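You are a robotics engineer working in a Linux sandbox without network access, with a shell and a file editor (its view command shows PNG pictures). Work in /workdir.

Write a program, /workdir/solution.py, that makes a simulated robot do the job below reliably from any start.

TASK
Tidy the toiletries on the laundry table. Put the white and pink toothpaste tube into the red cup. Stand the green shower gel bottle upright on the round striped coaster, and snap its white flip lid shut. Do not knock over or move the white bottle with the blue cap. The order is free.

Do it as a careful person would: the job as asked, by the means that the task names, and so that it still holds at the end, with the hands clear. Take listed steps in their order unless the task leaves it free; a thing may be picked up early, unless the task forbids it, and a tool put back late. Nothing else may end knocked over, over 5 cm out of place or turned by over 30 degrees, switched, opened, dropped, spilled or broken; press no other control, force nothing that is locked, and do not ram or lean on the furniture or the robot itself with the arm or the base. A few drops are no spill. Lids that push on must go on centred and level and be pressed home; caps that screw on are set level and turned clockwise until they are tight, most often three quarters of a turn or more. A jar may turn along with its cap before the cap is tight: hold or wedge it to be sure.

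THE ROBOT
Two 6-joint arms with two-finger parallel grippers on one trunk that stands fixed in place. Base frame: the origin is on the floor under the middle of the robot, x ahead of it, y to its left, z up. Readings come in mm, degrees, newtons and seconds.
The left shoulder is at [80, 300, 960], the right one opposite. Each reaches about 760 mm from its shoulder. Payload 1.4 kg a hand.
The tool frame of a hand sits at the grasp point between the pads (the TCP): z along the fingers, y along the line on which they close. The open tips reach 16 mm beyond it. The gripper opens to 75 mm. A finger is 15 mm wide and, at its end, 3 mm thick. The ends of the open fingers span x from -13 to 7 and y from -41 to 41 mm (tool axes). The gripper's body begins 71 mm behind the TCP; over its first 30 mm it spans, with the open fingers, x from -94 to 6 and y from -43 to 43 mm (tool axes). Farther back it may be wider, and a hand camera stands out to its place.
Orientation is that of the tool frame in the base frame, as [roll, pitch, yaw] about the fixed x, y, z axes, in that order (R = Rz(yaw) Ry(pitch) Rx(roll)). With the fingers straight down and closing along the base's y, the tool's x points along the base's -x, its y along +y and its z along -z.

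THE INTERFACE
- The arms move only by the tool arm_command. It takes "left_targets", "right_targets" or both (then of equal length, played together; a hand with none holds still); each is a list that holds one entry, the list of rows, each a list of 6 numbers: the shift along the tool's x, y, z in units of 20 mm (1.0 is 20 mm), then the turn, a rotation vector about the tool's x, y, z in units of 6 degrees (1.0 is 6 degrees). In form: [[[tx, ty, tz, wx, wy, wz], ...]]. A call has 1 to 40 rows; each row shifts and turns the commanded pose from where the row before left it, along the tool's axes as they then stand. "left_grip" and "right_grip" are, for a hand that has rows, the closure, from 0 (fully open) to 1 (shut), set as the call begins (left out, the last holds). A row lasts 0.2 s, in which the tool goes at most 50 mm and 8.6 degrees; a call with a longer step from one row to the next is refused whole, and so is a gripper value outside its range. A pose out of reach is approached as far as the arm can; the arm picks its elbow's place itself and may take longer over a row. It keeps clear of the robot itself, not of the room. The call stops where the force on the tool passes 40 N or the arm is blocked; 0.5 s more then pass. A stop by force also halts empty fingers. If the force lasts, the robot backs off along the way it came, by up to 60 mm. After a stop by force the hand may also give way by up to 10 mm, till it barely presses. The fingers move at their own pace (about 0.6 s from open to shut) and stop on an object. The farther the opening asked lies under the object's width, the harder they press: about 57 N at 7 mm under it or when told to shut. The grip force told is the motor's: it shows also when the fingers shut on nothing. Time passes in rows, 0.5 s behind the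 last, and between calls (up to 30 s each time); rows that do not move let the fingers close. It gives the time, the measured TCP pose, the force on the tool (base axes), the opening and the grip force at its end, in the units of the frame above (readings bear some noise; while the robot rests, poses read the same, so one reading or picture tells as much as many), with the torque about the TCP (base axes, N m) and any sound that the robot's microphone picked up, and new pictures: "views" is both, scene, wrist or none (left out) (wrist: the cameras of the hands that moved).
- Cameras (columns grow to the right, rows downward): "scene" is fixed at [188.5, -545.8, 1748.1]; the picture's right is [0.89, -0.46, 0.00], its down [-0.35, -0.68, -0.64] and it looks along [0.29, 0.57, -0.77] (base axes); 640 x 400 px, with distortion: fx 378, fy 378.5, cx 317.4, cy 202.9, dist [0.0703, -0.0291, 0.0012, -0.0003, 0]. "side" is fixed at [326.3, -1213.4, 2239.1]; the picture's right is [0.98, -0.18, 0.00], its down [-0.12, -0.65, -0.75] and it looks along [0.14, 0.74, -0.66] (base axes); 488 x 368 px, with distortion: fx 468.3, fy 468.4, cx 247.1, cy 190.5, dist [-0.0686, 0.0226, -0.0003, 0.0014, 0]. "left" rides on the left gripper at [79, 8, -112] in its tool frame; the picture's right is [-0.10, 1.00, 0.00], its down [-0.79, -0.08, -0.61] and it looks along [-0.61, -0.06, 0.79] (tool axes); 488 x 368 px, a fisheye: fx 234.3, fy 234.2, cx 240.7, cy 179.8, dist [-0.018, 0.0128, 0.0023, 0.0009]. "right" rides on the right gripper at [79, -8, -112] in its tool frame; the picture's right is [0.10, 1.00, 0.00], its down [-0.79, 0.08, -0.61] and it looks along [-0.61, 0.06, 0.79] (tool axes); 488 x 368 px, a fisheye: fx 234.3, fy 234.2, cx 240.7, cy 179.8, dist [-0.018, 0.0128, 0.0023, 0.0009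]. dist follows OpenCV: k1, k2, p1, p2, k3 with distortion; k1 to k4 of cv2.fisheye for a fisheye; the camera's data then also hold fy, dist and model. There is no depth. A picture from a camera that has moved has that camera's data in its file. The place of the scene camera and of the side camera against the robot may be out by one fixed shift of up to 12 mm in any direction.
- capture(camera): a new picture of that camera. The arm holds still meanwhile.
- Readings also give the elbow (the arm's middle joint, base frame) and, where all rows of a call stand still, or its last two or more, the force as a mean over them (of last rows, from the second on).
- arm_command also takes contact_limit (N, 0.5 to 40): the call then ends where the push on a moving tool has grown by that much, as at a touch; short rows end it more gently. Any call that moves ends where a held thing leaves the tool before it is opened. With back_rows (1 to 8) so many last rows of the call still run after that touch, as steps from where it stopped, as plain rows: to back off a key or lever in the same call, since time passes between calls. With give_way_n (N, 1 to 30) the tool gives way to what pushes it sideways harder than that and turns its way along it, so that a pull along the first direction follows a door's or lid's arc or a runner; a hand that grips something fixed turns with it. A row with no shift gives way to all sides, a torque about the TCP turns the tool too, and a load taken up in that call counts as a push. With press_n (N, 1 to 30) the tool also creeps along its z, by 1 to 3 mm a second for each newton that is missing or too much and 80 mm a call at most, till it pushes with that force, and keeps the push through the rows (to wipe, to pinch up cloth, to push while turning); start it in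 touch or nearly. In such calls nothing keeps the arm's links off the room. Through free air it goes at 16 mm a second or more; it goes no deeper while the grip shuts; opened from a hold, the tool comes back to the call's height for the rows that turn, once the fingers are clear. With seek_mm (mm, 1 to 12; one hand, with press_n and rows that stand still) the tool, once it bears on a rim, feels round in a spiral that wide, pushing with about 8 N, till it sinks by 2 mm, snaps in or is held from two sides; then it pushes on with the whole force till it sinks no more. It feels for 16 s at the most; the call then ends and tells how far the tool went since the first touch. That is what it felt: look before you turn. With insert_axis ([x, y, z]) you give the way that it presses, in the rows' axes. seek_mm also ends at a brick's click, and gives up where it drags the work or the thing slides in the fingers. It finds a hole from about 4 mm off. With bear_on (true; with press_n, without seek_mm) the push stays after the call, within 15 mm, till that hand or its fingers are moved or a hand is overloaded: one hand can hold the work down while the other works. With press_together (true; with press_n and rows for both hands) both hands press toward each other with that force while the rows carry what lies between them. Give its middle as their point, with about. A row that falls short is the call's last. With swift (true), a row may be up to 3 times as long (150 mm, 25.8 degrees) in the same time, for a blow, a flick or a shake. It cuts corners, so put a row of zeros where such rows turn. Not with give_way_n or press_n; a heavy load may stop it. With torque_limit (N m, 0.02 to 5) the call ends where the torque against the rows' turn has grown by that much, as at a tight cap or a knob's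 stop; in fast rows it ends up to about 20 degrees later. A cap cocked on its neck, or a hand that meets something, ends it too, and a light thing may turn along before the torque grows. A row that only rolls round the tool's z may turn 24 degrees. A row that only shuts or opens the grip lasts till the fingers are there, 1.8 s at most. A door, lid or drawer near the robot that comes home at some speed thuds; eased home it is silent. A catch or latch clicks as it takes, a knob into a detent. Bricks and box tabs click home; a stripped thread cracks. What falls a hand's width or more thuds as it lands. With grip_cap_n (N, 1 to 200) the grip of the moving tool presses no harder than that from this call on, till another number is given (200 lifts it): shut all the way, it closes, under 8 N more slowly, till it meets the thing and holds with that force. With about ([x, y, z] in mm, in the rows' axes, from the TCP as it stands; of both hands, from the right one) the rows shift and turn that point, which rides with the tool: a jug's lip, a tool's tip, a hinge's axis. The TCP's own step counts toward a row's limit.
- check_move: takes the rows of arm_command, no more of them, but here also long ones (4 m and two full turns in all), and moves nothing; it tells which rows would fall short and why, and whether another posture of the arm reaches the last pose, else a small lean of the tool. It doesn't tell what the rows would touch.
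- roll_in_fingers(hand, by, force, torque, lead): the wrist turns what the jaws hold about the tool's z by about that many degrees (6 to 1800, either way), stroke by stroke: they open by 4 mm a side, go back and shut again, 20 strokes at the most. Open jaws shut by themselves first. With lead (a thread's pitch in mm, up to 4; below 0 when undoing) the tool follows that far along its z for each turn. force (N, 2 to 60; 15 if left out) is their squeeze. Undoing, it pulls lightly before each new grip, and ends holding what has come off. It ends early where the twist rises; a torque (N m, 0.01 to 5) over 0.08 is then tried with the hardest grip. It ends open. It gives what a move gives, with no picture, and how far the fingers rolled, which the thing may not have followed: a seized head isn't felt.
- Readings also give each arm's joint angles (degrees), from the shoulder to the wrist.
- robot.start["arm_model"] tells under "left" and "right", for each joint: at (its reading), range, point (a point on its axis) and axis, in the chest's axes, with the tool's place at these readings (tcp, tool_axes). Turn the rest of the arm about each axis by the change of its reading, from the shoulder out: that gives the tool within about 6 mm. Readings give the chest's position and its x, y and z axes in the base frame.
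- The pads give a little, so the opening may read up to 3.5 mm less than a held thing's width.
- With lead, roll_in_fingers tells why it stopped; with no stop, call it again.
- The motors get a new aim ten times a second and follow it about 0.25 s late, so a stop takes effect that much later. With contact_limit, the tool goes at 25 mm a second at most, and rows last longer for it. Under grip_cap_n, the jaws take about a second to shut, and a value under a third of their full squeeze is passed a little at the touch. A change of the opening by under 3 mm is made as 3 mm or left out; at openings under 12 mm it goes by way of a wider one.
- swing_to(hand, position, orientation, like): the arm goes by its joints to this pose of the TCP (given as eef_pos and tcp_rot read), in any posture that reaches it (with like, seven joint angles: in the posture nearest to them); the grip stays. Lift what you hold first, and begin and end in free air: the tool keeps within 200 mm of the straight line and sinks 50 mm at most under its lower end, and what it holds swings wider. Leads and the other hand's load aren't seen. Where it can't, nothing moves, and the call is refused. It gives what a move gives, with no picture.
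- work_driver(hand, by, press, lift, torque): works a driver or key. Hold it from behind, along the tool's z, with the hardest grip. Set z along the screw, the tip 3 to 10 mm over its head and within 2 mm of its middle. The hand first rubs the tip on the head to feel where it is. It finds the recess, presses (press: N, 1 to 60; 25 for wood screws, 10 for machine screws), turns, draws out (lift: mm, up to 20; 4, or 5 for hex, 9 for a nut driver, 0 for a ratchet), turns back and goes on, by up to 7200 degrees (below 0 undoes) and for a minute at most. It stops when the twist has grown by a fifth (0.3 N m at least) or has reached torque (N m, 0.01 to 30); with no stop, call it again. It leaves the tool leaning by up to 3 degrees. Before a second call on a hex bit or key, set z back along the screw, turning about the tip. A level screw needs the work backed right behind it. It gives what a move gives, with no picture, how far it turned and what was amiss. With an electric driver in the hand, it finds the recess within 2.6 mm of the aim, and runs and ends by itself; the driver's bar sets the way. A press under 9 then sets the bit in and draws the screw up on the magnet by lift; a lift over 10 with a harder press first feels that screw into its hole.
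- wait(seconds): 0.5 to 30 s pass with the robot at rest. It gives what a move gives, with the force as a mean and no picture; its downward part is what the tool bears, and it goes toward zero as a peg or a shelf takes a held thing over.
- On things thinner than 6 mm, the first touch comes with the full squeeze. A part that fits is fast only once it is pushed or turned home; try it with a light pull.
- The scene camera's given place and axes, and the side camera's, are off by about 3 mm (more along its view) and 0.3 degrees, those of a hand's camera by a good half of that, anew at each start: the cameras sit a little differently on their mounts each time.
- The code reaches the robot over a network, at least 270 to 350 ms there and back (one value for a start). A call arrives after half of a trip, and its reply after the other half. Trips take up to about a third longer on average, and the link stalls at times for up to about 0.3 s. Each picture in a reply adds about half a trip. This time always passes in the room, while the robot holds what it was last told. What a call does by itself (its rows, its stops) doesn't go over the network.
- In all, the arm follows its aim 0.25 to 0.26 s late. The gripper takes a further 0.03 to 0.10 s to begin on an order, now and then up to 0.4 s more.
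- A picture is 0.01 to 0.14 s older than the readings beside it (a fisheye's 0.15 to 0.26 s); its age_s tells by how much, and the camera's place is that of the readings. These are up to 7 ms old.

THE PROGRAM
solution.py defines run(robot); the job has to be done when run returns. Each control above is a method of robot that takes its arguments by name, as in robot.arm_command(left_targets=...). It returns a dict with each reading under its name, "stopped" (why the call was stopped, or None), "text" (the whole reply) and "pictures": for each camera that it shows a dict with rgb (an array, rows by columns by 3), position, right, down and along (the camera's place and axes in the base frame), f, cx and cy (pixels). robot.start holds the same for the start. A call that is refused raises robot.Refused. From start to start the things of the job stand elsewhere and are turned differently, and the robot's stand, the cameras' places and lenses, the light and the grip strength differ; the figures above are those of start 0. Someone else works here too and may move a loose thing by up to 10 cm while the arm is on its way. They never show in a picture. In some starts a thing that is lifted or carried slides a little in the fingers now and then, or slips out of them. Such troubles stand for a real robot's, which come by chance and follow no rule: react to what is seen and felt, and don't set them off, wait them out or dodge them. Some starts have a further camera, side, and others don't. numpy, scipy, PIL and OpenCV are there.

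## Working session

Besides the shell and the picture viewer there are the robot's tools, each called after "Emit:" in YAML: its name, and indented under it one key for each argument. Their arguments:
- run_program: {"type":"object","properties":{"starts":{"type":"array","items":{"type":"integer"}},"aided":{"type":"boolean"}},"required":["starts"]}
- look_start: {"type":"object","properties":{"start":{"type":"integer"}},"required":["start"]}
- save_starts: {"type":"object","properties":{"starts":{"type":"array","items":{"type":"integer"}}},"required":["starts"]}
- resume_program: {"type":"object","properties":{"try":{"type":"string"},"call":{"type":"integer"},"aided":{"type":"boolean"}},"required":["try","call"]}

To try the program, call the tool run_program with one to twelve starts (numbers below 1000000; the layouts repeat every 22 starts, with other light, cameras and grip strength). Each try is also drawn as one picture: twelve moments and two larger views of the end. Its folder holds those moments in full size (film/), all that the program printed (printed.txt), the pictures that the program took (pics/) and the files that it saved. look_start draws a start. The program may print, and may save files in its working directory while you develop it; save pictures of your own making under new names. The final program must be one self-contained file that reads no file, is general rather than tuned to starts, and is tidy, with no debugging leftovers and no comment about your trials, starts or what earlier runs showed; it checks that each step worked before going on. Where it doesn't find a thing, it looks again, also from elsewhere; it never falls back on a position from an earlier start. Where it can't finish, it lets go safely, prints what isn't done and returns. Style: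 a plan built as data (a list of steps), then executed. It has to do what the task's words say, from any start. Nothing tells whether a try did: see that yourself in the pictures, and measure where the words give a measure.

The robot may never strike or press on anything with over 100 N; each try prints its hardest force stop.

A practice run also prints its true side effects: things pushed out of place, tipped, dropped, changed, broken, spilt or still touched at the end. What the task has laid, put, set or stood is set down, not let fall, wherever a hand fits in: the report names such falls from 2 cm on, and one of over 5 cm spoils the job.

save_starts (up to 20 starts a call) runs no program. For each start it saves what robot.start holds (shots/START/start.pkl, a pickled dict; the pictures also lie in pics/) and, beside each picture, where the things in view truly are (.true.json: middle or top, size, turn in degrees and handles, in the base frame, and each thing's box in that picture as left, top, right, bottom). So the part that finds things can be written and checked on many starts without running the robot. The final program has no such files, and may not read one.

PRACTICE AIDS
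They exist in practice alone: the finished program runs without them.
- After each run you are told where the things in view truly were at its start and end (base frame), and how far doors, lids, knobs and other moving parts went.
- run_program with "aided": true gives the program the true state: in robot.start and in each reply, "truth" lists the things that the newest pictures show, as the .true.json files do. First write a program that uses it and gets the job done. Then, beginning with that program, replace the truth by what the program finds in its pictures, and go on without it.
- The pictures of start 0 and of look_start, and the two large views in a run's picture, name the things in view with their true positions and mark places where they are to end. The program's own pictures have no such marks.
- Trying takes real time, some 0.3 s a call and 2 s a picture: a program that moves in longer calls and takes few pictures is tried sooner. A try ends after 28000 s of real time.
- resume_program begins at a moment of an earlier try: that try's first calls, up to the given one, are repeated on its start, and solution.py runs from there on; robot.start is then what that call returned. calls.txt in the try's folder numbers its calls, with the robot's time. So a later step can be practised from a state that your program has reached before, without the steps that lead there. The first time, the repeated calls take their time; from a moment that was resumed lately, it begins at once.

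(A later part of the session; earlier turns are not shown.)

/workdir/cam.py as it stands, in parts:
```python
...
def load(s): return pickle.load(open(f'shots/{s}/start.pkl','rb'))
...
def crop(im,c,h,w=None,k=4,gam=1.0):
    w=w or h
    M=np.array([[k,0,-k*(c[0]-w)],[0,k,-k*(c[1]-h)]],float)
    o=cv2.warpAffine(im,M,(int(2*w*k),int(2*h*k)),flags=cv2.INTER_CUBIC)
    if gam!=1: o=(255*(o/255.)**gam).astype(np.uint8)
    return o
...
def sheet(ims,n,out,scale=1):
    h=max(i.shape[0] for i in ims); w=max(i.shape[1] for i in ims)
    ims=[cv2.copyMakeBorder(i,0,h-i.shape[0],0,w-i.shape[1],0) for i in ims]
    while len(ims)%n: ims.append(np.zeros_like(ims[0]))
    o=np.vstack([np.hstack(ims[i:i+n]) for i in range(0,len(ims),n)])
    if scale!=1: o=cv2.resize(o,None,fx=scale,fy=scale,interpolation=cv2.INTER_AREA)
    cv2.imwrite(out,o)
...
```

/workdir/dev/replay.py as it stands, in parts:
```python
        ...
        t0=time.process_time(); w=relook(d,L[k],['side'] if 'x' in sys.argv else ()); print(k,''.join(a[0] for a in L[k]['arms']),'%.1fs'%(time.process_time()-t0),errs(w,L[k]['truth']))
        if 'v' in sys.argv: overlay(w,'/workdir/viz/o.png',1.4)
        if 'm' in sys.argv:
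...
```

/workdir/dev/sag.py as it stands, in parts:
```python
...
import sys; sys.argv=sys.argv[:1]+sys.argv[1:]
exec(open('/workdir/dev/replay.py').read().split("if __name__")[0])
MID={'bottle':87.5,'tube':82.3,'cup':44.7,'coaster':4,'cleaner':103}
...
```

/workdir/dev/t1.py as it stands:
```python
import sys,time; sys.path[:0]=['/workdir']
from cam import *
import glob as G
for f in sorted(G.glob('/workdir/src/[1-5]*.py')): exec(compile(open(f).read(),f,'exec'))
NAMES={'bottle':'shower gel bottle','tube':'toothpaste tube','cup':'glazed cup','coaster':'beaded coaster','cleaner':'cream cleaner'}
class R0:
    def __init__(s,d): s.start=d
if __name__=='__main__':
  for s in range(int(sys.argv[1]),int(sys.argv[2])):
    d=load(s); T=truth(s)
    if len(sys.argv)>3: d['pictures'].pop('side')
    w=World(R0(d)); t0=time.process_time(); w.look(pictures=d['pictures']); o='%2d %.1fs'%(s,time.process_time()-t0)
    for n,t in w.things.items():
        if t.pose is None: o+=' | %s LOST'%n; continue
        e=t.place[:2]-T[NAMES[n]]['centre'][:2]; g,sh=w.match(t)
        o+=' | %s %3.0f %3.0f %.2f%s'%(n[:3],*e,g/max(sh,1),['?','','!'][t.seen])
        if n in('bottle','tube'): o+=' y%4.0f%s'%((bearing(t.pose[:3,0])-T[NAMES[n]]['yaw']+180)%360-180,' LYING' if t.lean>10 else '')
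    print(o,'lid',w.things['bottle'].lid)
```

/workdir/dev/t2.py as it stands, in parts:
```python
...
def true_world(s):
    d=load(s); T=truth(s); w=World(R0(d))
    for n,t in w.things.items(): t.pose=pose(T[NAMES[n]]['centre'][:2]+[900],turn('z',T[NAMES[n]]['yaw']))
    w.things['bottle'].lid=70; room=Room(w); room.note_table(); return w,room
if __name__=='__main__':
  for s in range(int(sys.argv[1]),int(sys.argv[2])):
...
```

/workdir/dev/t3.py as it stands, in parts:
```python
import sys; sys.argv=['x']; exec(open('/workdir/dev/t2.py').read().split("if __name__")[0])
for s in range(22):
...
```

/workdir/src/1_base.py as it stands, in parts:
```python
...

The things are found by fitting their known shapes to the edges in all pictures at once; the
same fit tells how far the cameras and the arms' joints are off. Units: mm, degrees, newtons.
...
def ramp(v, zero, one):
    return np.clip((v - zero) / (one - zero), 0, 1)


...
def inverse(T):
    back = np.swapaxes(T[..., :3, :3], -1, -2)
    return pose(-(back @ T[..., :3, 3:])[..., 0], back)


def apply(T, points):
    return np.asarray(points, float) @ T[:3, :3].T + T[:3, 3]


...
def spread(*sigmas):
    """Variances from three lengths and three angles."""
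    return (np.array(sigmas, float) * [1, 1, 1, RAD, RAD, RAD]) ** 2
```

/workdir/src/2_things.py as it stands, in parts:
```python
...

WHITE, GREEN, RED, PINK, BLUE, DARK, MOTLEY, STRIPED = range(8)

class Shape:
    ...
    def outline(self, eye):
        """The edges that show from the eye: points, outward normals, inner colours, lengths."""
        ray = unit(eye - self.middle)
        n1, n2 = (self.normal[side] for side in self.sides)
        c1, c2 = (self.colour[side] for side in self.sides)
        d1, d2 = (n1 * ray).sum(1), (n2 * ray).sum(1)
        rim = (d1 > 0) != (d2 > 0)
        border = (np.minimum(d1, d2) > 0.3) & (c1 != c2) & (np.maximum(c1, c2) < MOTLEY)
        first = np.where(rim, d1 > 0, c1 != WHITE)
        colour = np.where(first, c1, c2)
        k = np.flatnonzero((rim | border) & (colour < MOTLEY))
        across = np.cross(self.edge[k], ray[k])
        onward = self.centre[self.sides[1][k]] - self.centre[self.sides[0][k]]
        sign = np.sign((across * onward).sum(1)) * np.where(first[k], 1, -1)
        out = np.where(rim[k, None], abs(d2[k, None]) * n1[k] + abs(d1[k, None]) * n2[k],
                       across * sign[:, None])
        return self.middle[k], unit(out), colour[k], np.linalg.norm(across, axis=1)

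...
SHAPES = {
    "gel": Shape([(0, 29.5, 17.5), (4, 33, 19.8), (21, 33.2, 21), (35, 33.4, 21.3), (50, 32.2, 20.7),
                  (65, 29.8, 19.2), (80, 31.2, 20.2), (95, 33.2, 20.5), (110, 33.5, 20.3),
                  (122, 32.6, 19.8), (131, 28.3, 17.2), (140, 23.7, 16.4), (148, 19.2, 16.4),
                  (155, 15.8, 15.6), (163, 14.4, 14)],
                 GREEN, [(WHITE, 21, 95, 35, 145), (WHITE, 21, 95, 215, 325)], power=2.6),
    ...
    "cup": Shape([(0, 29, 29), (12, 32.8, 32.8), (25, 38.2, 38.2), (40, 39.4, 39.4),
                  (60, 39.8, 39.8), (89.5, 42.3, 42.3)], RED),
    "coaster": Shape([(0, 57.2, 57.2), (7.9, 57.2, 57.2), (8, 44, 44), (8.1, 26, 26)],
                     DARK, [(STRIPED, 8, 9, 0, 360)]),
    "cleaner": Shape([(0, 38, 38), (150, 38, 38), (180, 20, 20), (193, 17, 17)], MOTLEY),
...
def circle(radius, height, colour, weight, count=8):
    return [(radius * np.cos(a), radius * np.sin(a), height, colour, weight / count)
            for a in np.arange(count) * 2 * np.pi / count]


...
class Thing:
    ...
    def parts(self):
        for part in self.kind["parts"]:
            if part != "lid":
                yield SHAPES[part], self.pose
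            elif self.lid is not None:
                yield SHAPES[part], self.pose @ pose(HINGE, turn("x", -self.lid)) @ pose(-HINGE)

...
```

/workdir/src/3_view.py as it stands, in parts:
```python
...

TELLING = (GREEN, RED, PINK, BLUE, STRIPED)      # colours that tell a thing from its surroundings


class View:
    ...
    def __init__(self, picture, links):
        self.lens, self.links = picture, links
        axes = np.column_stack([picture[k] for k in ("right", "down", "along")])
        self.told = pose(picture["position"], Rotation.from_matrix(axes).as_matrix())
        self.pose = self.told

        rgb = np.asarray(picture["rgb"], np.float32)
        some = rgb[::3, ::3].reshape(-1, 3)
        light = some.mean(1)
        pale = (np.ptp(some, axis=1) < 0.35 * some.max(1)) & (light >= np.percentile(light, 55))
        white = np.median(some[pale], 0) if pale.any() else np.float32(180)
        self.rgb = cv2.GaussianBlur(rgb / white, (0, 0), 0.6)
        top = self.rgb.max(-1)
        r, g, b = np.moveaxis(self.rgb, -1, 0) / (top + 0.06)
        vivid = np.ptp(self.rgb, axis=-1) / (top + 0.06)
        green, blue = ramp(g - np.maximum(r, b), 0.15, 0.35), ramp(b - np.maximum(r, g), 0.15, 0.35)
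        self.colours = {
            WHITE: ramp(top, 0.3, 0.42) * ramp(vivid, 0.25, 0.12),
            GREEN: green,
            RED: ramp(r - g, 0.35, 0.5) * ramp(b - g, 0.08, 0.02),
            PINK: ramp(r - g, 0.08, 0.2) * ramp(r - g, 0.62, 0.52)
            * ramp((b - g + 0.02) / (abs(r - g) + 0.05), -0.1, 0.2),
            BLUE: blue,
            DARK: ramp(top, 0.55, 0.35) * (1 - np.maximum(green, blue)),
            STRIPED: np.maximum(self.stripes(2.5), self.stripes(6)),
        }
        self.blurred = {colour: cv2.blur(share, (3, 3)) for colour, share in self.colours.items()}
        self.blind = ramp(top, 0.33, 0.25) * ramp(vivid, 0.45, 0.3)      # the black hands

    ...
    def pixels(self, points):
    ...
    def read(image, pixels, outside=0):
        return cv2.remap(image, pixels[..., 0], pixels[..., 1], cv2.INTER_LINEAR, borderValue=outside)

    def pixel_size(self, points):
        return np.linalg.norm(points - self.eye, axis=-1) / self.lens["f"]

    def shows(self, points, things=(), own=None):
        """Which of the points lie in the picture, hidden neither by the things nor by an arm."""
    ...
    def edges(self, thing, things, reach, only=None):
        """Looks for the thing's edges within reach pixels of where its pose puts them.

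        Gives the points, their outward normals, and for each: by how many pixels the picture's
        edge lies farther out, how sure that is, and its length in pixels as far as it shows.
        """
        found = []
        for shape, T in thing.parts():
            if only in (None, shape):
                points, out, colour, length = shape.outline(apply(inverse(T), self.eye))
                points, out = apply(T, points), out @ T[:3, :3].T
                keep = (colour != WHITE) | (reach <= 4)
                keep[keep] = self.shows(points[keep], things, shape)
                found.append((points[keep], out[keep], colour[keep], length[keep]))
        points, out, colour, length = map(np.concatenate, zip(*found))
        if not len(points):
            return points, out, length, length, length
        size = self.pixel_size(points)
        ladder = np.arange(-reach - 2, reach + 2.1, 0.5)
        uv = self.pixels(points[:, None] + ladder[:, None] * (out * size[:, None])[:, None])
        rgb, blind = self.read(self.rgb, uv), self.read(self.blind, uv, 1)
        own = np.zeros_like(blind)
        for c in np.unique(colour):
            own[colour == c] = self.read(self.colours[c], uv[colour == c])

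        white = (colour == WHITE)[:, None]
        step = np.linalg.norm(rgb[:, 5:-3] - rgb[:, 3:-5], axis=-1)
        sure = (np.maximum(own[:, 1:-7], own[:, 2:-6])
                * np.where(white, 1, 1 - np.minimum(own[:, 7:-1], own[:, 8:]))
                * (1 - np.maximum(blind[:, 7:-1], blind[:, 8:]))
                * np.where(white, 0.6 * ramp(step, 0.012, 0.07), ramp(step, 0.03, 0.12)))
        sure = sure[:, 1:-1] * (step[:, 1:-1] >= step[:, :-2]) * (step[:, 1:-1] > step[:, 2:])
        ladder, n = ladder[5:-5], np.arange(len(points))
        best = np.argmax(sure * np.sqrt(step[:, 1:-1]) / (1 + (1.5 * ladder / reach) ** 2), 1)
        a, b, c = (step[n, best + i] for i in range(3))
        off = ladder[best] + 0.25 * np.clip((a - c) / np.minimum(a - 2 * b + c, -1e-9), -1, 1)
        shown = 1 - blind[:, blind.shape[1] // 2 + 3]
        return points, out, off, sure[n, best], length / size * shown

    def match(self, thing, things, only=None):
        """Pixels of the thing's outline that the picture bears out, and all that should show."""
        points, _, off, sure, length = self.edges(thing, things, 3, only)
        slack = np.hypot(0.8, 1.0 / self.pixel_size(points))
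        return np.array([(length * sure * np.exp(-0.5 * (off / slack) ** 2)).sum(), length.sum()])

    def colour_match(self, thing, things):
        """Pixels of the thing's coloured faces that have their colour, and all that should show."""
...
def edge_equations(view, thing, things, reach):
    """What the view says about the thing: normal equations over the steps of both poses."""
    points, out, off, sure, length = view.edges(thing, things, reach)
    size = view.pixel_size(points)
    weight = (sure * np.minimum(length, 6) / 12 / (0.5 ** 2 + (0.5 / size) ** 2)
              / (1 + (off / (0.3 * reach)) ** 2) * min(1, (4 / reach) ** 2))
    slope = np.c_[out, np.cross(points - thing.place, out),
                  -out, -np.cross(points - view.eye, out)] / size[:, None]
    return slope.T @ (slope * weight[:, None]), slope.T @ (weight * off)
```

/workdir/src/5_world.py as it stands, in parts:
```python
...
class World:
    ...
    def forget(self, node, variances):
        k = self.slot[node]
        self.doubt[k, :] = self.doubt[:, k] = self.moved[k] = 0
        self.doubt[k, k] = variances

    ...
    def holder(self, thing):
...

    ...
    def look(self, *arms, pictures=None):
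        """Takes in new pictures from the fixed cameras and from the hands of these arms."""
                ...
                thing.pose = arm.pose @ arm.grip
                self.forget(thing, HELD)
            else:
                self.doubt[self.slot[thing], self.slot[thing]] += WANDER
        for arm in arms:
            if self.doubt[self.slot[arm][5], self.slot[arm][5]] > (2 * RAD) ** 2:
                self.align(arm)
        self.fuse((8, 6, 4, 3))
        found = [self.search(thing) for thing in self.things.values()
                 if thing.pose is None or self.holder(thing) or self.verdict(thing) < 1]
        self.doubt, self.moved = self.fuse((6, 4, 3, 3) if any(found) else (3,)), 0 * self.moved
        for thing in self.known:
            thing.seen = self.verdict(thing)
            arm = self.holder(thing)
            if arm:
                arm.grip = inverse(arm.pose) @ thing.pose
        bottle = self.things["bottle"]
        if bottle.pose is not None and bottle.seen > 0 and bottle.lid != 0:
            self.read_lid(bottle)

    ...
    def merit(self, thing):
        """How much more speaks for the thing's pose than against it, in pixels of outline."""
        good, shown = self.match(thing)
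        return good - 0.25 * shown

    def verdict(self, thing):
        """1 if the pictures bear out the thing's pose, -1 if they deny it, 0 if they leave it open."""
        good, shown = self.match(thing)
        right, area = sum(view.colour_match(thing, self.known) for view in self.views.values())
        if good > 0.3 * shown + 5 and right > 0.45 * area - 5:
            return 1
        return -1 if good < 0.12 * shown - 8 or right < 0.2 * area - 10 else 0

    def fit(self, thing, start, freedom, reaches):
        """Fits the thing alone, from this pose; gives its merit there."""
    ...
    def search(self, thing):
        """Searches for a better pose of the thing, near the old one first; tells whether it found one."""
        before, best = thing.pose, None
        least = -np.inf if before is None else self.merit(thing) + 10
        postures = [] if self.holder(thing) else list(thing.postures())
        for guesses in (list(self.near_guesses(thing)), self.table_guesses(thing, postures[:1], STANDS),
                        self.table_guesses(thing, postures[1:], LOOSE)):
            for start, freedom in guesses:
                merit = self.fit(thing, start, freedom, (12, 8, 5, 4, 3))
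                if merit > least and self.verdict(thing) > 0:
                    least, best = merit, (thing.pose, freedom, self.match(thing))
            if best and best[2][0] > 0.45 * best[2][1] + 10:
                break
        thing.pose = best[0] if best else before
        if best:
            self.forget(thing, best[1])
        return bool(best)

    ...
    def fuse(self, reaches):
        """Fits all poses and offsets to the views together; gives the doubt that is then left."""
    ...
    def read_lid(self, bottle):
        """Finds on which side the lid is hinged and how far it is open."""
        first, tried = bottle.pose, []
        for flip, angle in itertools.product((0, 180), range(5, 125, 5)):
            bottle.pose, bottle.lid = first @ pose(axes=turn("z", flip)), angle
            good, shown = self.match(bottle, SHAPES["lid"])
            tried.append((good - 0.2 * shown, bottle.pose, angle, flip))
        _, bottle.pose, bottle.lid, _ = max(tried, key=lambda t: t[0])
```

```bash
sub('dev/t2.py',"""p=best_press(room,B); assert best_fold(room,B)""","p=cheapest(presses(room,B)); assert cheapest(folds(room,B))")
sub('dev/t2.py',"goal(room,a)","goal(room,a,t)")
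E
export OPENBLAS_NUM_THREADS=1; (python3 dev/t2.py 0 22 > /tmp/t2.txt 2>&1 &) ; python3 dev/t1.py 0 12; cat /tmp/t2.txt
```

```text
 0 3.0s | cup   1   5 0.72 | cle   4   5 0.97 | bot  -0   5 0.54 y  -2 | coa   2   7 0.58 | tub  -0   3 0.51 y  -0 lid 70
 1 2.8s | cup   5  10 0.55 | cle   7  11 0.97 | bot   5   9 0.49 y  -4 | coa   5  11 0.67 | tub   6   9 0.54 y   1 lid 70
 2 2.0s | cup  -8   5 0.52 | cle -10   4 0.53 | bot  -9   5 0.62 y  -1 | coa  -9   5 0.64 | tub  -7   5 0.55 y   0 lid 70
 3 2.4s | cup   5   1 0.44 | cle   5   1 0.96 | bot   4  -0 0.58 y  -1 | coa   5   1 0.59 | tub   5  -0 0.45 y  -0 lid 70
 4 2.3s | cup LOST | cle   1   6 0.90 | bot   1   5 0.54 y   0 | coa   1   6 0.49 | tub   2   5 0.45 y  -1 lid 70
 5 2.2s | cup LOST | cle   0  -1 0.97 | bot  -1  -2 0.67 y   0 | coa  -0  -0 0.69 | tub  -1  -2 0.58 y   0 lid 75
 6 1.9s | cup   8  12 0.60 | cle  11  17 0.95 | bot   6  14 0.69 y   0 | coa   8  17 0.54 | tub   8  11 0.53 y   1 lid 75
 7 3.0s | cup   4   1 0.48 | cle   4   0 0.94 | bot   3  -0 0.42 y   3 | coa   4   1 0.85 | tub   3  -0 0.38 y  -0 lid 70
 8 3.0s | cup   7   7 0.47 | cle   7   8 0.85 | bot   6   8 0.54 y  -3 | coa   6   8 0.43 | tube LOST lid 70
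 9 2.8s | cup  -1   8 0.56 | cle   1   9 0.95 | bot  -1  10 0.61 y  -3 | coa  -0  10 0.76 | tub  -1   8 0.45 y   1 lid 70
10 2.5s | cup   5   5 0.51 | cle   5   6 0.87 | bot   2   5 0.60 y   1 | coa   4   7 0.55 | tub   4   4 0.40 y  -0 lid 65
11 2.9s | cup  -6  10 0.64 | cle  -5  13 0.95 | bot  -7  11 0.39 y  -3 | coa  -6  13 0.54 | tub  -6  10 0.48 y   1 lid 75
 0 park1 park1 | lid l h  65 d  4 32N | bot c 47 l h  34 d 22 -> l h  28 d 22 way 1,1 up 33 lean 0 lw40 | tub c 57 r h -46 d  7 -> r h  -8 d -0 way 1,2 up110 lean 8 lw13 0.9s
 1 park1 park1 | lid l h  66 d  2 34N | bot c 42 l h  28 d 22 -> l h  22 d 22 way 1,1 up 33 lean 0 lw44 | tub c 69 r h  50 d  7 -> r h  27 d  7 way 1,2 up116 lean 0 lw17 0.6s
 2 park2 park1 | lid l h -66 d  1 28N | bot c 47 l h  19 d  7 -> l h   4 d  7 way 1,1 up 33 lean 0 lw14 | tub c 58 r h   4 d  7 -> r h  -5 d -0 way 1,2 up110 lean 8 lw10 0.7s
 3 park2 park2 | lid l h  61 d  5 29N | bot c 40 l h  35 d 22 -> l h  38 d 22 way 1,1 up 33 lean 0 lw32 | tub c 66 r h -56 d  7 -> r h -41 d  7 way 1,2 up129 lean 0 lw23 0.9s
 4 park2 park1 | lid l h  61 d -2 28N | bot c 40 l h   4 d 15 -> l h   3 d 15 way 1,1 up 33 lean 0 lw15 | tub c 82 r h  19 d 22 -> r h   3 d  1 way 1,2 up104 lean22 lw 5 0.9s
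 5 park2 park1 | lid l h  64 d  4 31N | bot c 45 l h  51 d 15 -> l h  -1 d 15 way 1,1 up 33 lean 0 lw13 | tub c 58 r h -40 d 15 -> r h -10 d  0 way 1,2 up109 lean15 lw15 1.1s
 6 park2 park1 | lid r h -65 d  3 28N | bot c 50 l h  11 d  0 -> l h  -9 d -0 way 1,1 up 33 lean 0 lw17 | tub c 58 r h -54 d 15 -> r h -23 d 15 way 1,2 up125 lean 0 lw18 0.6s
 7 park2 park1 | lid r h -64 d  2 31N | bot c 47 l h  57 d 15 -> l h  26 d 15 way 1,1 up 33 lean 0 lw45 | tub c 52 r h  14 d  7 -> r h   2 d -0 way 1,2 up110 lean 8 lw17 0.8s
 8 park2 park1 | lid l h  65 d  2 33N | bot c 35 l h  19 d 22 -> l h  25 d 22 way 2,1 up 33 lean 0 lw20 | tub c 55 r h  -4 d  7 -> r h  -8 d -0 way 1,2 up116 lean 8 lw17 0.5s
 9 park2 park1 | lid l h  63 d  3 33N | bot c 35 l h   2 d 22 -> l h   3 d 22 way 1,1 up 33 lean 0 lw25 | tub c 59 r h -48 d 15 -> r h  -6 d  0 way 1,2 up109 lean15 lw17 0.5s
10 park2 park1 | lid r h  65 d  4 31N | bot c 47 l h  37 d 15 -> l h   4 d 15 way 1,1 up 33 lean 0 lw17 | tub c 59 r h   7 d 15 -> r h  -5 d  0 way 1,2 up109 lean15 lw18 0.7s
11 park2 park1 | lid l h  59 d -1 28N | bot c 41 l h  59 d 15 -> l h  38 d 15 way 1,1 up 33 lean 0 lw24 | tub c 64 l h   1 d 15 -> l h   3 d  7 way 1,2 up118 lean 8 lw13 0.6s
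12 park2 park1 | lid l h  65 d -1 30N | bot c 40 l h   4 d 22 -> l h  -6 d 22 way 1,1 up 33 lean 0 lw19 | tub c 62 r h  26 d 22 -> r h   4 d  8 way 1,2 up117 lean15 lw18 0.7s
13 park2 park1 | lid l h  65 d  0 32N | bot c 37 l h  28 d 22 -> l h  23 d 22 way 1,1 up 33 lean 0 lw43 | tub c 45 r h -27 d 22 -> r h -30 d 22 way 1,2 up129 lean 0 lw17 1.1s
14 park1 park1 | lid l h  65 d  4 32N | bot c 36 l h  10 d 22 -> l h  17 d 22 way 1,1 up 33 lean 0 lw15 | tub c 52 l h -50 d 15 -> l h  -7 d 15 way 1,2 up125 lean 0 lw16 0.5s
15 park1 park1 | lid l h -64 d  2 30N | bot c 46 l h  30 d 22 -> l h  19 d 22 way 1,1 up 33 lean 0 lw37 | tub c 65 l h -33 d 15 -> l h  -9 d  0 way 1,2 up109 lean15 lw13 0.7s
16 park2 park1 | lid l h -64 d  4 30N | bot c 40 l h  23 d 22 -> l h  13 d 22 way 1,1 up 33 lean 0 lw36 | tub c 64 r h  14 d 15 -> r h   1 d  7 way 1,2 up118 lean 8 lw16 0.7s
17 park2 park1 | lid r h -65 d  3 32N | bot c 45 l h  38 d 22 -> l h  28 d 22 way 1,1 up 33 lean 0 lw43 | tub c 56 r h  19 d 22 -> r h -13 d 22 way 1,2 up130 lean 0 lw25 0.8s
18 park2 park1 | lid l h -64 d  5 31N | bot c 47 l h -20 d  0 -> l h -19 d -0 way 2,1 up 33 lean 0 lw15 | tub c 54 r h  11 d  7 -> r h  -2 d  7 way 1,2 up117 lean 0 lw17 0.7s
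19 park2 park1 | lid l h  64 d  5 30N | bot c 43 l h  19 d 22 -> l h  15 d 22 way 1,1 up 33 lean 0 lw15 | tub c 68 r h   7 d 15 -> r h  -6 d  0 way 1,2 up109 lean15 lw19 0.6s
20 park2 park1 | lid l h  64 d -1 29N | bot c 43 l h  -2 d 22 -> l h  50 d 22 way 1,1 up 33 lean 0 lw30 | tub c 54 r h -55 d 15 -> r h  -7 d  7 way 1,2 up118 lean 8 lw17 0.8s
21 park2 park1 | lid l h  53 d  2 34N | bot c 34 l h  -0 d 22 -> l h  15 d 22 way 1,1 up 33 lean 0 lw41 | tub c 45 r h  -8 d 22 -> r h -28 d 22 way 1,2 up115 lean 0 lw21 0.7s
```

```bash
cd /workdir && export OPENBLAS_NUM_THREADS=1 && cat > dev/t4.py <<'E'
# t4.py thing starts... : fit from truth, show edges
import sys; args=sys.argv[1:]; sys.argv=sys.argv[:1]
exec(open('/workdir/dev/t2.py').read().split("if __name__")[0])
name=args[0]; ims=[]
for s in map(int,args[1:]):
    w,room=true_world(s); d=load(s)
    for t in w.known: w.forget(t,spread(.5,.5,.5,.3,.3,1))
    w.search=lambda t: False
    w.look(pictures=d['pictures']); w.look(pictures=d['pictures']); t=w.things[name]
    print(s,[(*(int(x) for x in v.match(t,w.known)),*(int(x) for x in v.colour_match(t,w.known))) for v in w.views.values()])
    for v in w.views.values():
        c=v.pixels(apply(t.pose,[0,0,{'cup':45,'tube':82,'bottle':90,'coaster':0,'cleaner':180}[name]])); h=40; k=4
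        im=crop(np.ascontiguousarray(v.lens['rgb'][:,:,::-1]),c,h,h,k); ims.append(im.copy())
        P,o,off,sure,ln=v.edges(t,w.known,3)
        for (x,y),su,of in zip((v.pixels(P)-c+h)*k,sure,off): cv2.circle(im,(int(x),int(y)),1,(0,255,0) if su>.5 and abs(of)<1 else (0,255,255) if su>.15 and abs(of)<1.5 else (255,0,0),-1)
        ims.append(im)
sheet(ims,4,'viz/o.png')
E
python3 dev/t4.py cup 4 5 7 3
```

```text
4 [(76, 142, 1332, 1413), (64, 137, 1092, 1216)]
5 [(76, 173, 1678, 1930), (64, 111, 743, 806)]
7 [(86, 172, 1496, 1695), (64, 133, 700, 819)]
3 [(73, 171, 1351, 1699), (45, 94, 458, 541)]
```

View /workdir/viz/o.png

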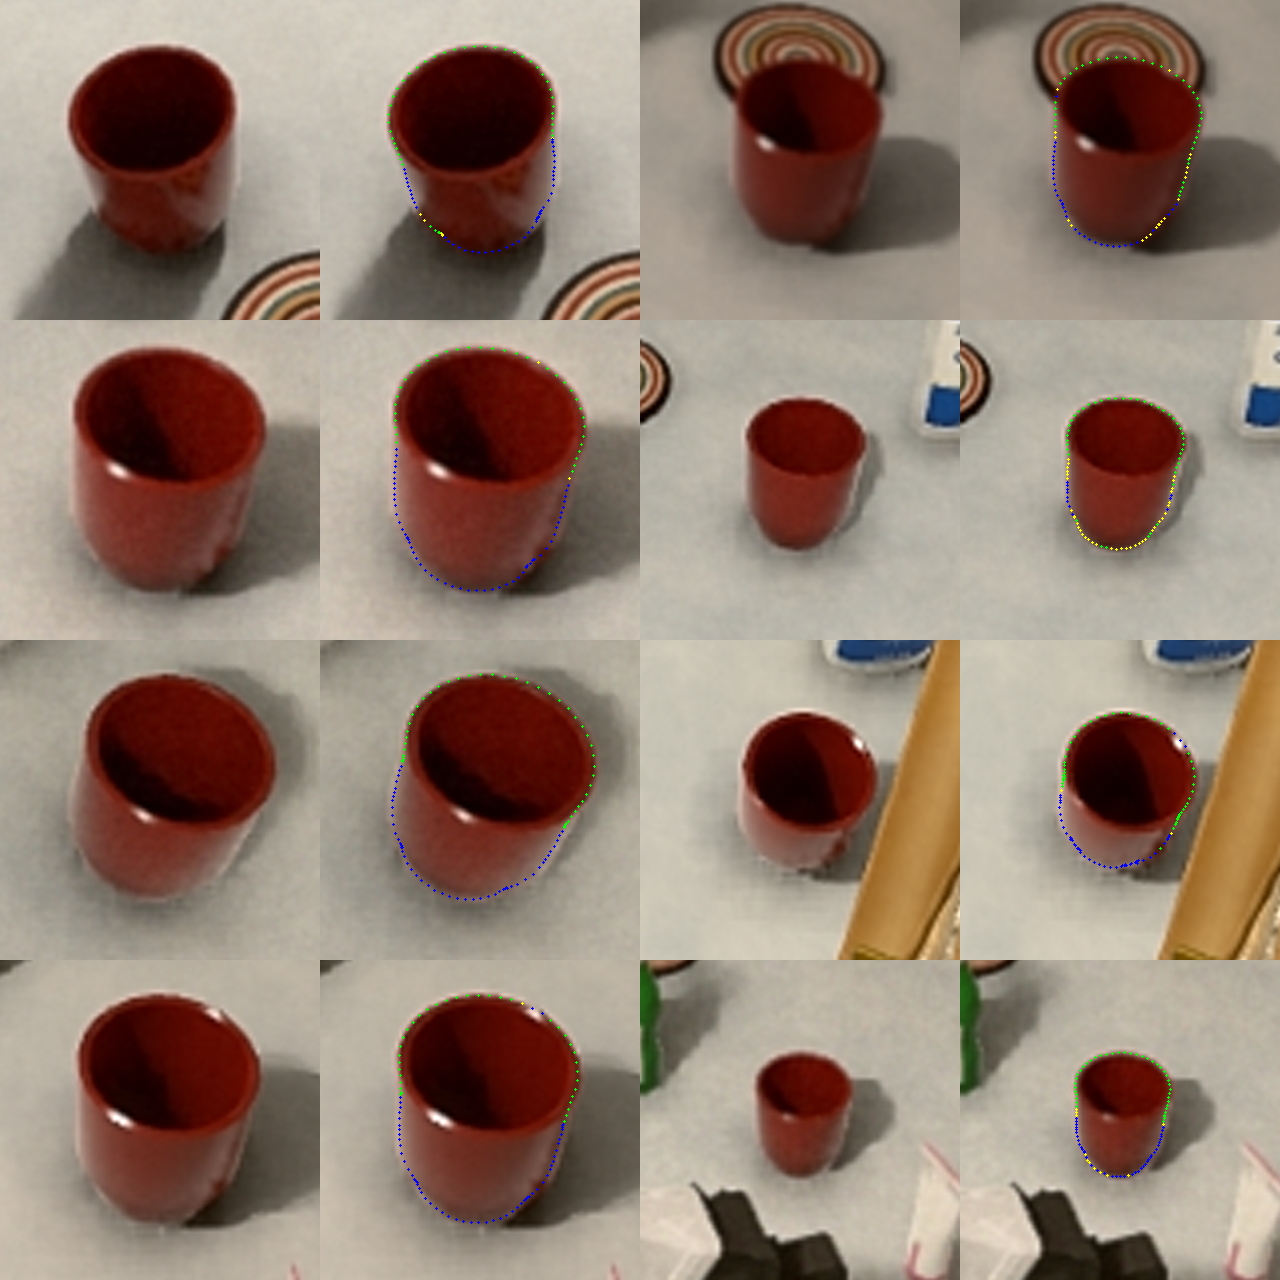

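```bash
cd /workdir && export OPENBLAS_NUM_THREADS=1 && cat > /tmp/a.py <<'E'
import sys; sys.argv=sys.argv[:1]
exec(open('/workdir/dev/t2.py').read().split("if __name__")[0])
from collections import defaultdict
S=defaultdict(list)
for s in range(0,40,2):
    w,room=true_world(s); d=load(s)
    for t in w.known: w.forget(t,spread(.5,.5,.5,.3,.3,1))
    w.search=lambda t: False
    w.look(pictures=d['pictures']); w.look(pictures=d['pictures'])
    for t in w.known:
        for shape,T in t.parts():
            name=[k for k,v in SHAPES.items() if v is shape][0]
            acc=defaultdict(lambda: np.zeros(2))
            for v in w.views.values():
                P0,o,col,ln=shape.outline(apply(inverse(T),v.eye)); keep=v.shows(apply(T,P0),w.known,shape); col=col[keep]; z=P0[keep,2]
                P,_,off,sure,length=v.edges(t,w.known,3,shape)
                if not len(P): continue
                g=length*sure*np.exp(-0.5*(off/np.hypot(0.8,1/v.pixel_size(P)))**2)
                if name=='cup': col=np.where(z>84,col,9)
                for c in np.unique(col): acc[c]+=g[col==c].sum(),length[col==c].sum()
            for c,a in acc.items(): S[name,int(c)].append(a)
for k,a in S.items():
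    a=np.array(a); print(k,'len %.0f'%a[:,1].mean(),'ratio',np.percentile(a[:,0]/a[:,1],[0,20,50,80]).round(2).tolist())
E
python3 /tmp/a.py
```

```text
('cup', 2) len 98 ratio [0.73, 0.85, 0.9, 0.95]
('cup', 9) len 148 ratio [0.07, 0.23, 0.29, 0.43]
('cap', 4) len 99 ratio [0.4, 0.87, 0.96, 0.97]
('gel', 0) len 63 ratio [0.07, 0.29, 0.32, 0.38]
('gel', 1) len 278 ratio [0.34, 0.49, 0.66, 0.79]
('collar', 0) len 77 ratio [0.4, 0.48, 0.51, 0.54]
('lid', 0) len 86 ratio [0.33, 0.43, 0.46, 0.51]
('coaster', 5) len 195 ratio [0.44, 0.55, 0.62, 0.71]
('tube', 0) len 189 ratio [0.4, 0.43, 0.45, 0.49]
('tube', 3) len 159 ratio [0.27, 0.35, 0.47, 0.62]
```

```bash
cd /workdir && export OPENBLAS_NUM_THREADS=1 && python3 - <<'E'
def sub(f,a,b):
    s=open(f).read(); assert a in s,(f,a); open(f,'w').write(s.replace(a,b,1))
f='src/2_things.py'
sub(f,"WHITE, GREEN, RED, PINK, BLUE, DARK, MOTLEY, STRIPED = range(8)","WHITE, GREEN, RED, GLAZE, PINK, BLUE, DARK, MOTLEY, STRIPED = range(9)")
sub(f,"border = (np.minimum(d1, d2) > 0.3) & (c1 != c2) & (np.maximum(c1, c2) < MOTLEY)","border = (np.minimum(d1, d2) > 0.3) & ((c1 == WHITE) != (c2 == WHITE))")
sub(f,"(89.5, 42.3, 42.3)], RED),","(89.5, 42.3, 42.3)], GLAZE, [(RED, 84, 90, 0, 360)]),")
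f='src/3_view.py'
sub(f,"TELLING = (GREEN, RED, PINK, BLUE, STRIPED)      # colours that tell a thing from its surroundings\n",
"""TELLING = (GREEN, RED, GLAZE, PINK, BLUE, STRIPED)      # colours that tell a thing from its surroundings
# How much of an edge of each colour is usually found. The cup's glaze mirrors the table.
CRISPNESS = {WHITE: 0.45, GREEN: 0.65, RED: 0.9, GLAZE: 0.28, PINK: 0.47, BLUE: 0.9, DARK: 0.62}
""")
sub(f,"""        self.colours = {
""","""        red = ramp(r - g, 0.35, 0.5) * ramp(b - g, 0.08, 0.02)
        self.colours = {
""")
sub(f,"RED: ramp(r - g, 0.35, 0.5) * ramp(b - g, 0.08, 0.02),\n","RED: red,\n            GLAZE: red,\n")
sub(f,"""        edge lies farther out, how sure that is, and its length in pixels as far as it shows.
""","""        edge lies farther out, how sure that is, its length in pixels as far as it shows, and how
        sure such an edge usually is.
""")
sub(f,"return points, out, length, length, length","return points, out, length, length, length, length")
sub(f,"""        own = np.zeros_like(blind)
        for c in np.unique(colour):
            own[colour == c] = self.read(self.colours[c], uv[colour == c])
""","""        own, usual = np.zeros_like(blind), np.zeros(len(points))
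        for c in np.unique(colour):
            own[colour == c], usual[colour == c] = self.read(self.colours[c], uv[colour == c]), CRISPNESS[c]
""")
sub(f,"sure[n, best], length / size * shown","sure[n, best], length / size * shown, usual")
sub(f,'''"""Pixels of the thing's outline that the picture bears out, and all that should show."""
        points, _, off, sure, length = self.edges''','''"""Pixels of the thing's outline that the picture bears out, and how many it should."""
        points, _, off, sure, length, usual = self.edges''')
sub(f,"np.array([(length * sure * np.exp(-0.5 * (off / slack) ** 2)).sum(), length.sum()])","np.array([length @ (sure * np.exp(-0.5 * (off / slack) ** 2)), length @ usual])")
sub(f,"points, out, off, sure, length = view.edges","points, out, off, sure, length, _ = view.edges")
f='src/5_world.py'
sub(f,"""        good, shown = self.match(thing)
        return good - 0.25 * shown""","""        good, due = self.match(thing)
        return good - 0.45 * due""")
sub(f,"""        good, shown = self.match(thing)
        right""","""        good, due = self.match(thing)
        right""")
sub(f,"good > 0.3 * shown + 5","good > 0.5 * due + 8")
sub(f,"good < 0.12 * shown - 8","good < 0.25 * due - 8")
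sub(f,"best[2][0] > 0.45 * best[2][1] + 10","best[2][0] > 0.75 * best[2][1] + 10")
sub(f,"""            good, shown = self.match(bottle, SHAPES["lid"])
            tried.append((good - 0.2 * shown, bottle.pose, angle, flip))
        _, bottle.pose, bottle.lid, _ =""","""            good, due = self.match(bottle, SHAPES["lid"])
            tried.append((good - 0.45 * due, bottle.pose, angle))
        _, bottle.pose, bottle.lid =""")
sub(f,"""        found = [self.search(thing) for thing in self.things.values()
                 if thing.pose is None or self.holder(thing) or self.verdict(thing) < 1]
        self.doubt, self.moved = self.fuse((6, 4, 3, 3) if any(found) else (3,)), 0 * self.moved
""","""        for thing in [*self.things.values(), *(set(self.things.values()) - set(self.known))]:
            if (thing.pose is None or self.holder(thing) or self.verdict(thing) < 1) and self.search(thing):
                self.fuse((6, 4, 3))
        self.doubt, self.moved = self.fuse((3,)), 0 * self.moved
""")
sub(f,"""[*self.things.values(), *(set(self.things.values()) - set(self.known))]""","""[*self.things.values(), *(t for t in self.things.values() if t.pose is None)]""")
sub(f,"""                merit = self.fit(thing, start, freedom, (12, 8, 5, 4, 3))
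""","""                merit = self.fit(thing, start, freedom, (12, 8, 5, 4, 3))
                if before is not None:
                    merit -= np.linalg.norm(thing.place - before[:3, 3]) / 12
""")
sub('dev/replay.py',"P,o,off,sure,ln=v.edges","P,o,off,sure,ln,_=v.edges")
sub('dev/t4.py',"P,o,off,sure,ln=v.edges","P,o,off,sure,ln,_=v.edges")
E
(python3 dev/t1.py 0 40 x > /tmp/x.txt 2>&1 &) ; python3 dev/t1.py 0 40 | awk '/LOST|\?|!|LYING/ || NR<=6'; sleep 5; echo; cat /tmp/x.txt | cut -c1-150
```

```text
 0 1.9s | cup LOST | cle   2   2 1.08 | bot  -1   3 0.99 y  -2 | coa   1   5 0.95 | tub  -1   2 1.12 y  -0 lid 70
 1 1.9s | cup LOST | cle   4   8 1.08 | bot   3   6 0.91 y  -4 | coa   4   8 1.06 | tub   5   7 1.17 y   1 lid 70
 2 1.9s | cup LOST | cleaner LOST | bot  -9   3 1.13 y  -1 | coa -10   3 1.03 | tub  -8   3 1.19 y   0 lid 70
 3 1.9s | cup LOST | cle   5  -2 1.07 | bot   4  -2 1.05 y  -1 | coa   5  -1 0.95 | tub   5  -2 0.97 y  -0 lid 70
 4 2.0s | cup LOST | cle   2   7 1.01 | bot   2   6 0.99 y   0 | coa   2   6 0.81 | tub   3   5 0.99 y  -1 lid 70
 5 2.3s | cup LOST | cle   0  -2 1.08 | bot  -1  -2 1.13 y   0 | coa   0  -1 1.11 | tub  -0  -2 1.26 y   0 lid 75
 6 2.3s | cup LOST | cle  10  16 1.05 | bot   6  13 1.17 y   0 | coa   7  15 0.87 | tub   8  10 1.17 y   1 lid 75
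 7 3.2s | cup LOST | cle   4   0 1.05 | bot   3  -0 0.73 y   3 | coa   4   1 1.37 | tub   3  -0 0.83 y  -0 lid 70
 8 2.7s | cup LOST | cle   5   5 0.94 | bot   5   6 0.99 y  -3 | coa   5   6 0.68 | tub   5   6 0.72 y  -2 lid 70
 9 2.2s | cup LOST | cle  -1   8 1.05 | bot  -2   9 1.11 y  -3 | coa  -1   9 1.21 | tub  -2   7 0.99 y   1 lid 70
10 2.0s | cup LOST | cle   4   5 0.97 | bot   2   4 1.01 y   1 | coa   4   6 0.89 | tub   4   3 0.87 y  -0 lid 65
11 2.4s | cup LOST | cle  -6  10 1.05 | bot  -8   9 0.66 y  -3 | coa  -7  11 0.86 | tub  -7   8 1.06 y   1 lid 75
12 2.2s | cup LOST | cle  -5  -4 1.05 | bot  -6  -5 1.11 y   2 | coa  -6  -4 0.98 | tub  -4  -4 0.97 y  -1 lid 70
13 2.4s | cup LOST | cle   5   3 1.07 | bot   7   3 0.84 y  -1 | coa   6   4 1.20 | tub   5   4 0.90 y  -1 lid 70
14 2.4s | cup LOST | cle  -0  10 1.06 | bot  -2   8 1.19 y   1 | coa  -1   9 1.02 | tub   0   8 1.12 y  -1 lid 70
15 2.1s | cup LOST | cle  -8  -1 1.00 | bot  -8  -3 0.92 y   6 | coa  -8  -1 1.09 | tub  -6  -1 0.99 y  -0 lid 70
16 2.6s | cup LOST | cle   1   5 1.06 | bot  -1   4 0.76 y   4 | coa  -0   5 1.09 | tub   1   4 0.86 y  -0 lid 70
17 2.0s | cup LOST | cle  -5   4 1.03 | bot  -6   3 0.92 y   1 | coa  -5   5 1.25 | tub  -6   2 0.95 y  -0 lid 70
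18 2.6s | cup LOST | cle  -8   6 1.08 | bot  -8   5 0.63 y  -1 | coa  -8   7 1.03 | tub  -7   6 1.00 y   1 lid 75
19 2.2s | cup LOST | cle  14  10 1.05 | bot  11   9 1.08 y   0 | coa  13  10 0.81 | tub  11   6 1.00 y   1 lid 75
20 2.6s | cup LOST | cle  -3  -3 1.08 | bot  -4  -4 0.70 y  -6 | coa  -3  -1 0.88 | tub  -4  -4 1.25 y   0 lid 75
21 2.1s | cup LOST | cle   5   2 1.08 | bot   3   2 1.15 y  -0 | coa   4   4 1.07 | tub   4  -0 1.21 y   0 lid 75
22 1.8s | cup LOST | cle  -1  -4 1.08 | bot  -2  -4 1.03 y  -3 | coa  -2  -3 1.12 | tub  -2  -4 1.08 y   0 lid 70
23 2.0s | cup LOST | cle  -2   1 1.08 | bot  -3   1 0.85 y  -5 | coa  -2   3 1.04 | tub  -3   2 1.22 y  -0 lid 70
24 2.3s | cup LOST | cleaner LOST | bot  -6   5 0.98 y  -2 | coa  -6   6 1.17 | tub  -6   5 0.94 y  -0 lid 70
25 2.3s | cup LOST | cle   9   5 1.08 | bot   7   4 1.10 y   1 | coa   7   5 0.81 | tub  10   3 0.88 y  -0 lid 75
26 1.9s | cup LOST | cle  -7   8 1.05 | bot  -5   6 0.90 y   1 | coa  -6   8 1.20 | tub  -4   8 0.95 y   1 lid 70
27 4.4s | cup LOST | cle  -2  -6 1.07 | bot  -3  -6 0.92 y  -0 | coa  -2  -5 1.01 | tube LOST lid 70
28 2.2s | cup LOST | cle   2  -4 1.07 | bot  -1  -4 1.17 y   1 | coa   1  -3 0.93 | tub   1  -4 1.19 y   1 lid 80
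29 2.4s | cup LOST | cle  -5  -7 1.07 | bot  -4  -7 0.80 y   5 | coa  -4  -6 0.93 | tub  -4  -6 0.97 y  -1 lid 70
30 2.2s | cup LOST | cle  -2  -1 1.06 | bot  -2   1 1.17 y  -3 | coa  -2   1 1.02 | tub  -2  -0 1.14 y  -1 lid 70
31 2.4s | cup LOST | cle   2  13 1.04 | bot  -3  12 1.13 y  -3 | coa  -2  12 0.81 | tub  -3   9 0.98 y  -1 lid 70
32 4.6s | cup LOST | cle   5   1 1.06 | bot   3   1 0.85 y   0 | coa   4   2 0.83 | tube LOST lid 80
33 1.9s | cup LOST | cle  -4   9 1.06 | bot  -5   8 0.78 y  -6 | coa  -4  10 1.15 | tub  -3   9 1.31 y   0 lid 75
34 2.7s | cup LOST | cleaner LOST | bot  -5  -0 0.89 y   1 | coa  -5  -0 1.07 | tub  -5  -1 1.23 y  -0 lid 70
35 2.1s | cup LOST | cleaner LOST | bot  -1  -4 1.10 y   1 | coa   1  -3 0.77 | tub  -0  -4 1.00 y  -0 lid 70
36 2.2s | cup LOST | cle  -2  -1 1.05 | bot  -3  -0 0.93 y  -1 | coa  -1   1 1.25 | tub  -3   0 0.96 y  -1 lid 70
37 2.5s | cup LOST | cle  -3   7 1.05 | bot  -3   6 0.75 y  -1 | coa  -3   8 1.15 | tub  -3   6 0.86 y   2 lid 70
38 2.4s | cup LOST | cle   7   0 1.07 | bot   6   0 0.76 y   3 | coa   7   1 0.96 | tub   6  -0 0.90 y  -1 lid 70
39 2.1s | cup LOST | cle  -8   7 1.08 | bot  -8   6 1.04 y  -1 | coa  -8   7 0.91 | tub  -6   7 1.10 y   0 lid 70

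 0 0.7s | cup LOST | cle   8   2 1.08 | bot   2   2 1.03 y 178 | coa   5   4 1.16 | tub   2   1 1.28 y  -0 lid 5
 1 1.0s | cup LOST | cle   7  11 1.07 | bot   5   6 0.87 y  -4 | coa   5   9 1.24 | tub   7   8 1.37 y   1 lid 70
 2 1.2s | cup LOST | cle -14   1 1.02 | bot -12   2 1.18 y  -0 | coa -13   2 1.10 | tub -11   2 1.34 y   0 lid 70
 3 1.0s | cup LOST | cle   6  -1 1.08 | bot   5  -2 1.05 y  -1 | coa   6  -1 1.15 | tub   6  -1 1.08 y   0 lid 70
 4 0.7s | cup LOST | cle   3   9 0.98 | bot   5   9 1.05 y  -2 | coa   5   9 1.21 | tub   7  11 1.03 y  -0 lid 70
 5 1.0s | cup LOST | cle  -1   0 1.07 | bot  -3  -2 1.09 y   0 | coa  -2   0 1.13 | tub  -2  -2 1.30 y   0 lid 75
 6 1.0s | cup LOST | cle  11  19 1.05 | bot   6  15 1.18 y   0 | coa   7  19 0.92 | tub   8  12 1.29 y   1 lid 75
 7 1.5s | cup LOST | cle   1  -1 1.03 | bot   1  -0 0.70 y   1 | coa   1   1 1.48 | tub   1   1 0.80 y  -1 lid 70
 8 1.1s | cup LOST | cle   4   2 1.07 | bot   5   3 1.10 y  -3 | coa   5   3 1.03 | tub   5   4 0.95 y  -1 lid 70
 9 1.0s | cup LOST | cle   1   6 1.05 | bot   1   8 1.09 y  -3 | coa   2   8 1.51 | tub   0   8 1.09 y   1 lid 70
10 1.0s | cup LOST | cle   4   6 1.08 | bot   2   5 0.97 y   1 | coa   3   6 1.01 | tub   3   3 0.88 y  -0 lid 65
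11 1.2s | cup LOST | cle  -9   5 1.07 | bot -10   5 0.66 y   4 | coa -10   7 0.94 | tub  -9   6 1.16 y   1 lid 75
12 1.1s | cup LOST | cle  -5  -7 1.05 | bot  -5  -7 1.13 y   3 | coa  -5  -6 1.07 | tub  -4  -6 1.08 y  -2 lid 70
13 1.2s | cup LOST | cle   5   1 1.05 | bot   6   3 1.04 y   0 | coaster LOST | tub   5   4 0.89 y 179 lid 70
14 0.8s | cup LOST | cle  -4   9 1.07 | bot  -5   7 1.22 y   0 | coa  -5   9 1.14 | tub  -2   7 1.24 y  -1 lid 70
15 1.1s | cup LOST | cle  -8   2 1.01 | bot  -9  -2 0.96 y   6 | coa  -9   1 1.33 | tub  -6  -1 1.09 y  -0 lid 70
16 1.7s | cup LOST | cle  -3  10 1.06 | bottle LOST | coa -77 -330 0.82 | tub  -2   9 0.95 y  -1 lid None
17 1.2s | cup LOST | cle  -7   6 1.00 | bot  -6   6 0.87 y   4 | coa  -7   6 1.50 | tub  -6   4 1.18 y  -0 lid 85
18 1.3s | cup LOST | cle -10   6 1.08 | bot -11   5 0.61 y  -1 | coa -10   7 1.12 | tub  -8   6 1.08 y   1 lid 75
19 1.1s | cup LOST | cle  21  13 1.04 | bot  16  12 1.07 y   1 | coa  19  12 0.89 | tub  15   7 1.06 y   0 lid 80
20 1.2s | cup LOST | cle  -2 -11 1.08 | bot  -2 -10 0.60 y  -3 | coa  -2  -8 0.93 | tub  -3  -8 1.39 y  -0 lid 75
21 1.2s | cup LOST | cle  -1  -0 1.08 | bot   1   1 1.19 y  -0 | coa   2   2 0.98 | tub   1   1 1.37 y   0 lid 75
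22 0.9s | cup LOST | cle   0  -3 1.09 | bot  -1  -4 1.10 y  -2 | coa  -0  -1 0.99 | tub  -1  -3 1.30 y  -0 lid 70
23 1.1s | cup LOST | cle  -2   2 1.08 | bot  -3   1 0.84 y  -5 | coa  -1   3 1.13 | tub  -2   2 1.41 y   0 lid 70
24 2.0s | cup LOST | cle  -7  13 1.03 | bot  -7  12 1.02 y  -1 | coa  -7  14 1.30 | tube LOST lid 70
25 1.1s | cup LOST | cle   8   4 1.07 | bot   6   2 1.14 y   1 | coa  34 242 1.07 | tub  11   2 1.04 y   0 lid 80
26 0.9s | cup LOST | cle  -5   8 1.08 | bot  -5   5 0.97 y   3 | coa  -4   7 0.90 | tub  -2   6 0.98 y   1 lid 70
27 1.0s | cup LOST | cle  -1  -7 1.06 | bot  -3  -7 1.01 y   0 | coa  -2  -6 1.12 | tub  -3  -7 1.10 y  -0 lid 70
28 1.1s | cup LOST | cle   9  13 1.07 | bot   4  11 1.18 y   0 | coa   7  13 0.81 | tub   4   8 0.95 y   0 lid 75
29 2.7s | cup LOST | cle  -1  -8 1.05 | bot  -2 -11 0.70 y  -3 | coa  -1 -11 0.98 | tube LOST lid 70
30 1.1s | cup LOST | cle   2   3 1.07 | bot   2   3 1.16 y  -2 | coa   2   3 0.81 | tub   2   1 1.00 y   0 lid 70
31 1.2s | cup LOST | cle   4  19 1.04 | bot  -4  16 1.14 y  -3 | coa  -2  15 0.84 | tub  -3  11 1.14 y   0 lid 75
32 1.1s | cup LOST | cle   1   1 1.08 | bot   0   0 0.93 y   0 | coa   1   1 1.11 | tub   2   1 0.89 y   0 lid 80
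33 0.8s | cup LOST | cle  -3   9 1.05 | bot  -4   8 0.83 y  -7 | coa  -3  10 1.26 | tub  -3   9 1.49 y   0 lid 75
34 1.0s | cup LOST | cleaner LOST | bot -12  -5 1.17 y   2 | coa -13  -5 0.72 | tub -11  -3 1.25 y   0 lid 70
35 0.9s | cup LOST | cleaner LOST | bot   0  -7 1.23 y   1 | coa   1  -7 0.85 | tub   0  -6 1.08 y  -0 lid 70
36 1.7s | cup LOST | cle   4  -2 1.01 | bottle LOST | coa   5   1 0.98 | tub   1  -0 1.00 y  -2 lid None
37 1.3s | cup LOST | cle   1   3 1.07 | bot  -2   3 0.78 y  -4 | coa  -1   6 1.29 | tub  -3   2 0.95 y   1 lid 70
38 1.3s | cup LOST | cle  17  -3 1.08 | bot  13  -2 0.64 y  -3 | coaster LOST | tub  14  -4 1.04 y  -3 lid 55
39 0.8s | cup LOST | cle  -9   9 1.07 | bot  -9   7 1.06 y  -0 | coa  -9   9 1.06 | tub  -7   7 1.22 y   1 lid 70
```

```bash
cd /workdir && export OPENBLAS_NUM_THREADS=1 && sed -i 's/\[(RED, 84, 90, 0, 360)\]/[(RED, 84, 89.5, 0, 360)]/; s/\[(STRIPED, 8, 9, 0, 360)\]/[(STRIPED, 8, 8.1, 0, 360)]/' src/2_things.py && python3 dev/t4.py cup 4 5 && python3 dev/t1.py 3 6 && python3 dev/t4.py cleaner 2 24 34 35
```

```text
4 [(75, 80, 1332, 1413), (64, 71, 1092, 1216)]
5 [(76, 92, 1669, 1926), (64, 57, 743, 806)]
 3 1.9s | cup   5  -1 0.85 | cle   5  -1 1.07 | bot   4  -2 1.05 y  -1 | coa   5  -1 0.95 | tub   5  -2 0.97 y  -0 lid 70
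 4 1.9s | cup   2   5 0.93 | cle   2   6 1.01 | bot   2   5 0.98 y  -0 | coa   2   6 0.92 | tub   3   5 0.98 y  -1 lid 70
 5 2.1s | cup   0  -2 0.91 | cle   0  -2 1.07 | bot  -1  -2 1.13 y   0 | coa   0  -1 1.11 | tub  -0  -3 1.25 y   0 lid 75
2 [(56, 55, 271, 273), (0, 41, 0, 160)]
24 [(46, 45, 186, 190), (0, 59, 0, 323)]
34 [(0, 52, 0, 249), (50, 50, 264, 270)]
35 [(0, 52, 0, 251), (30, 29, 69, 79)]
```

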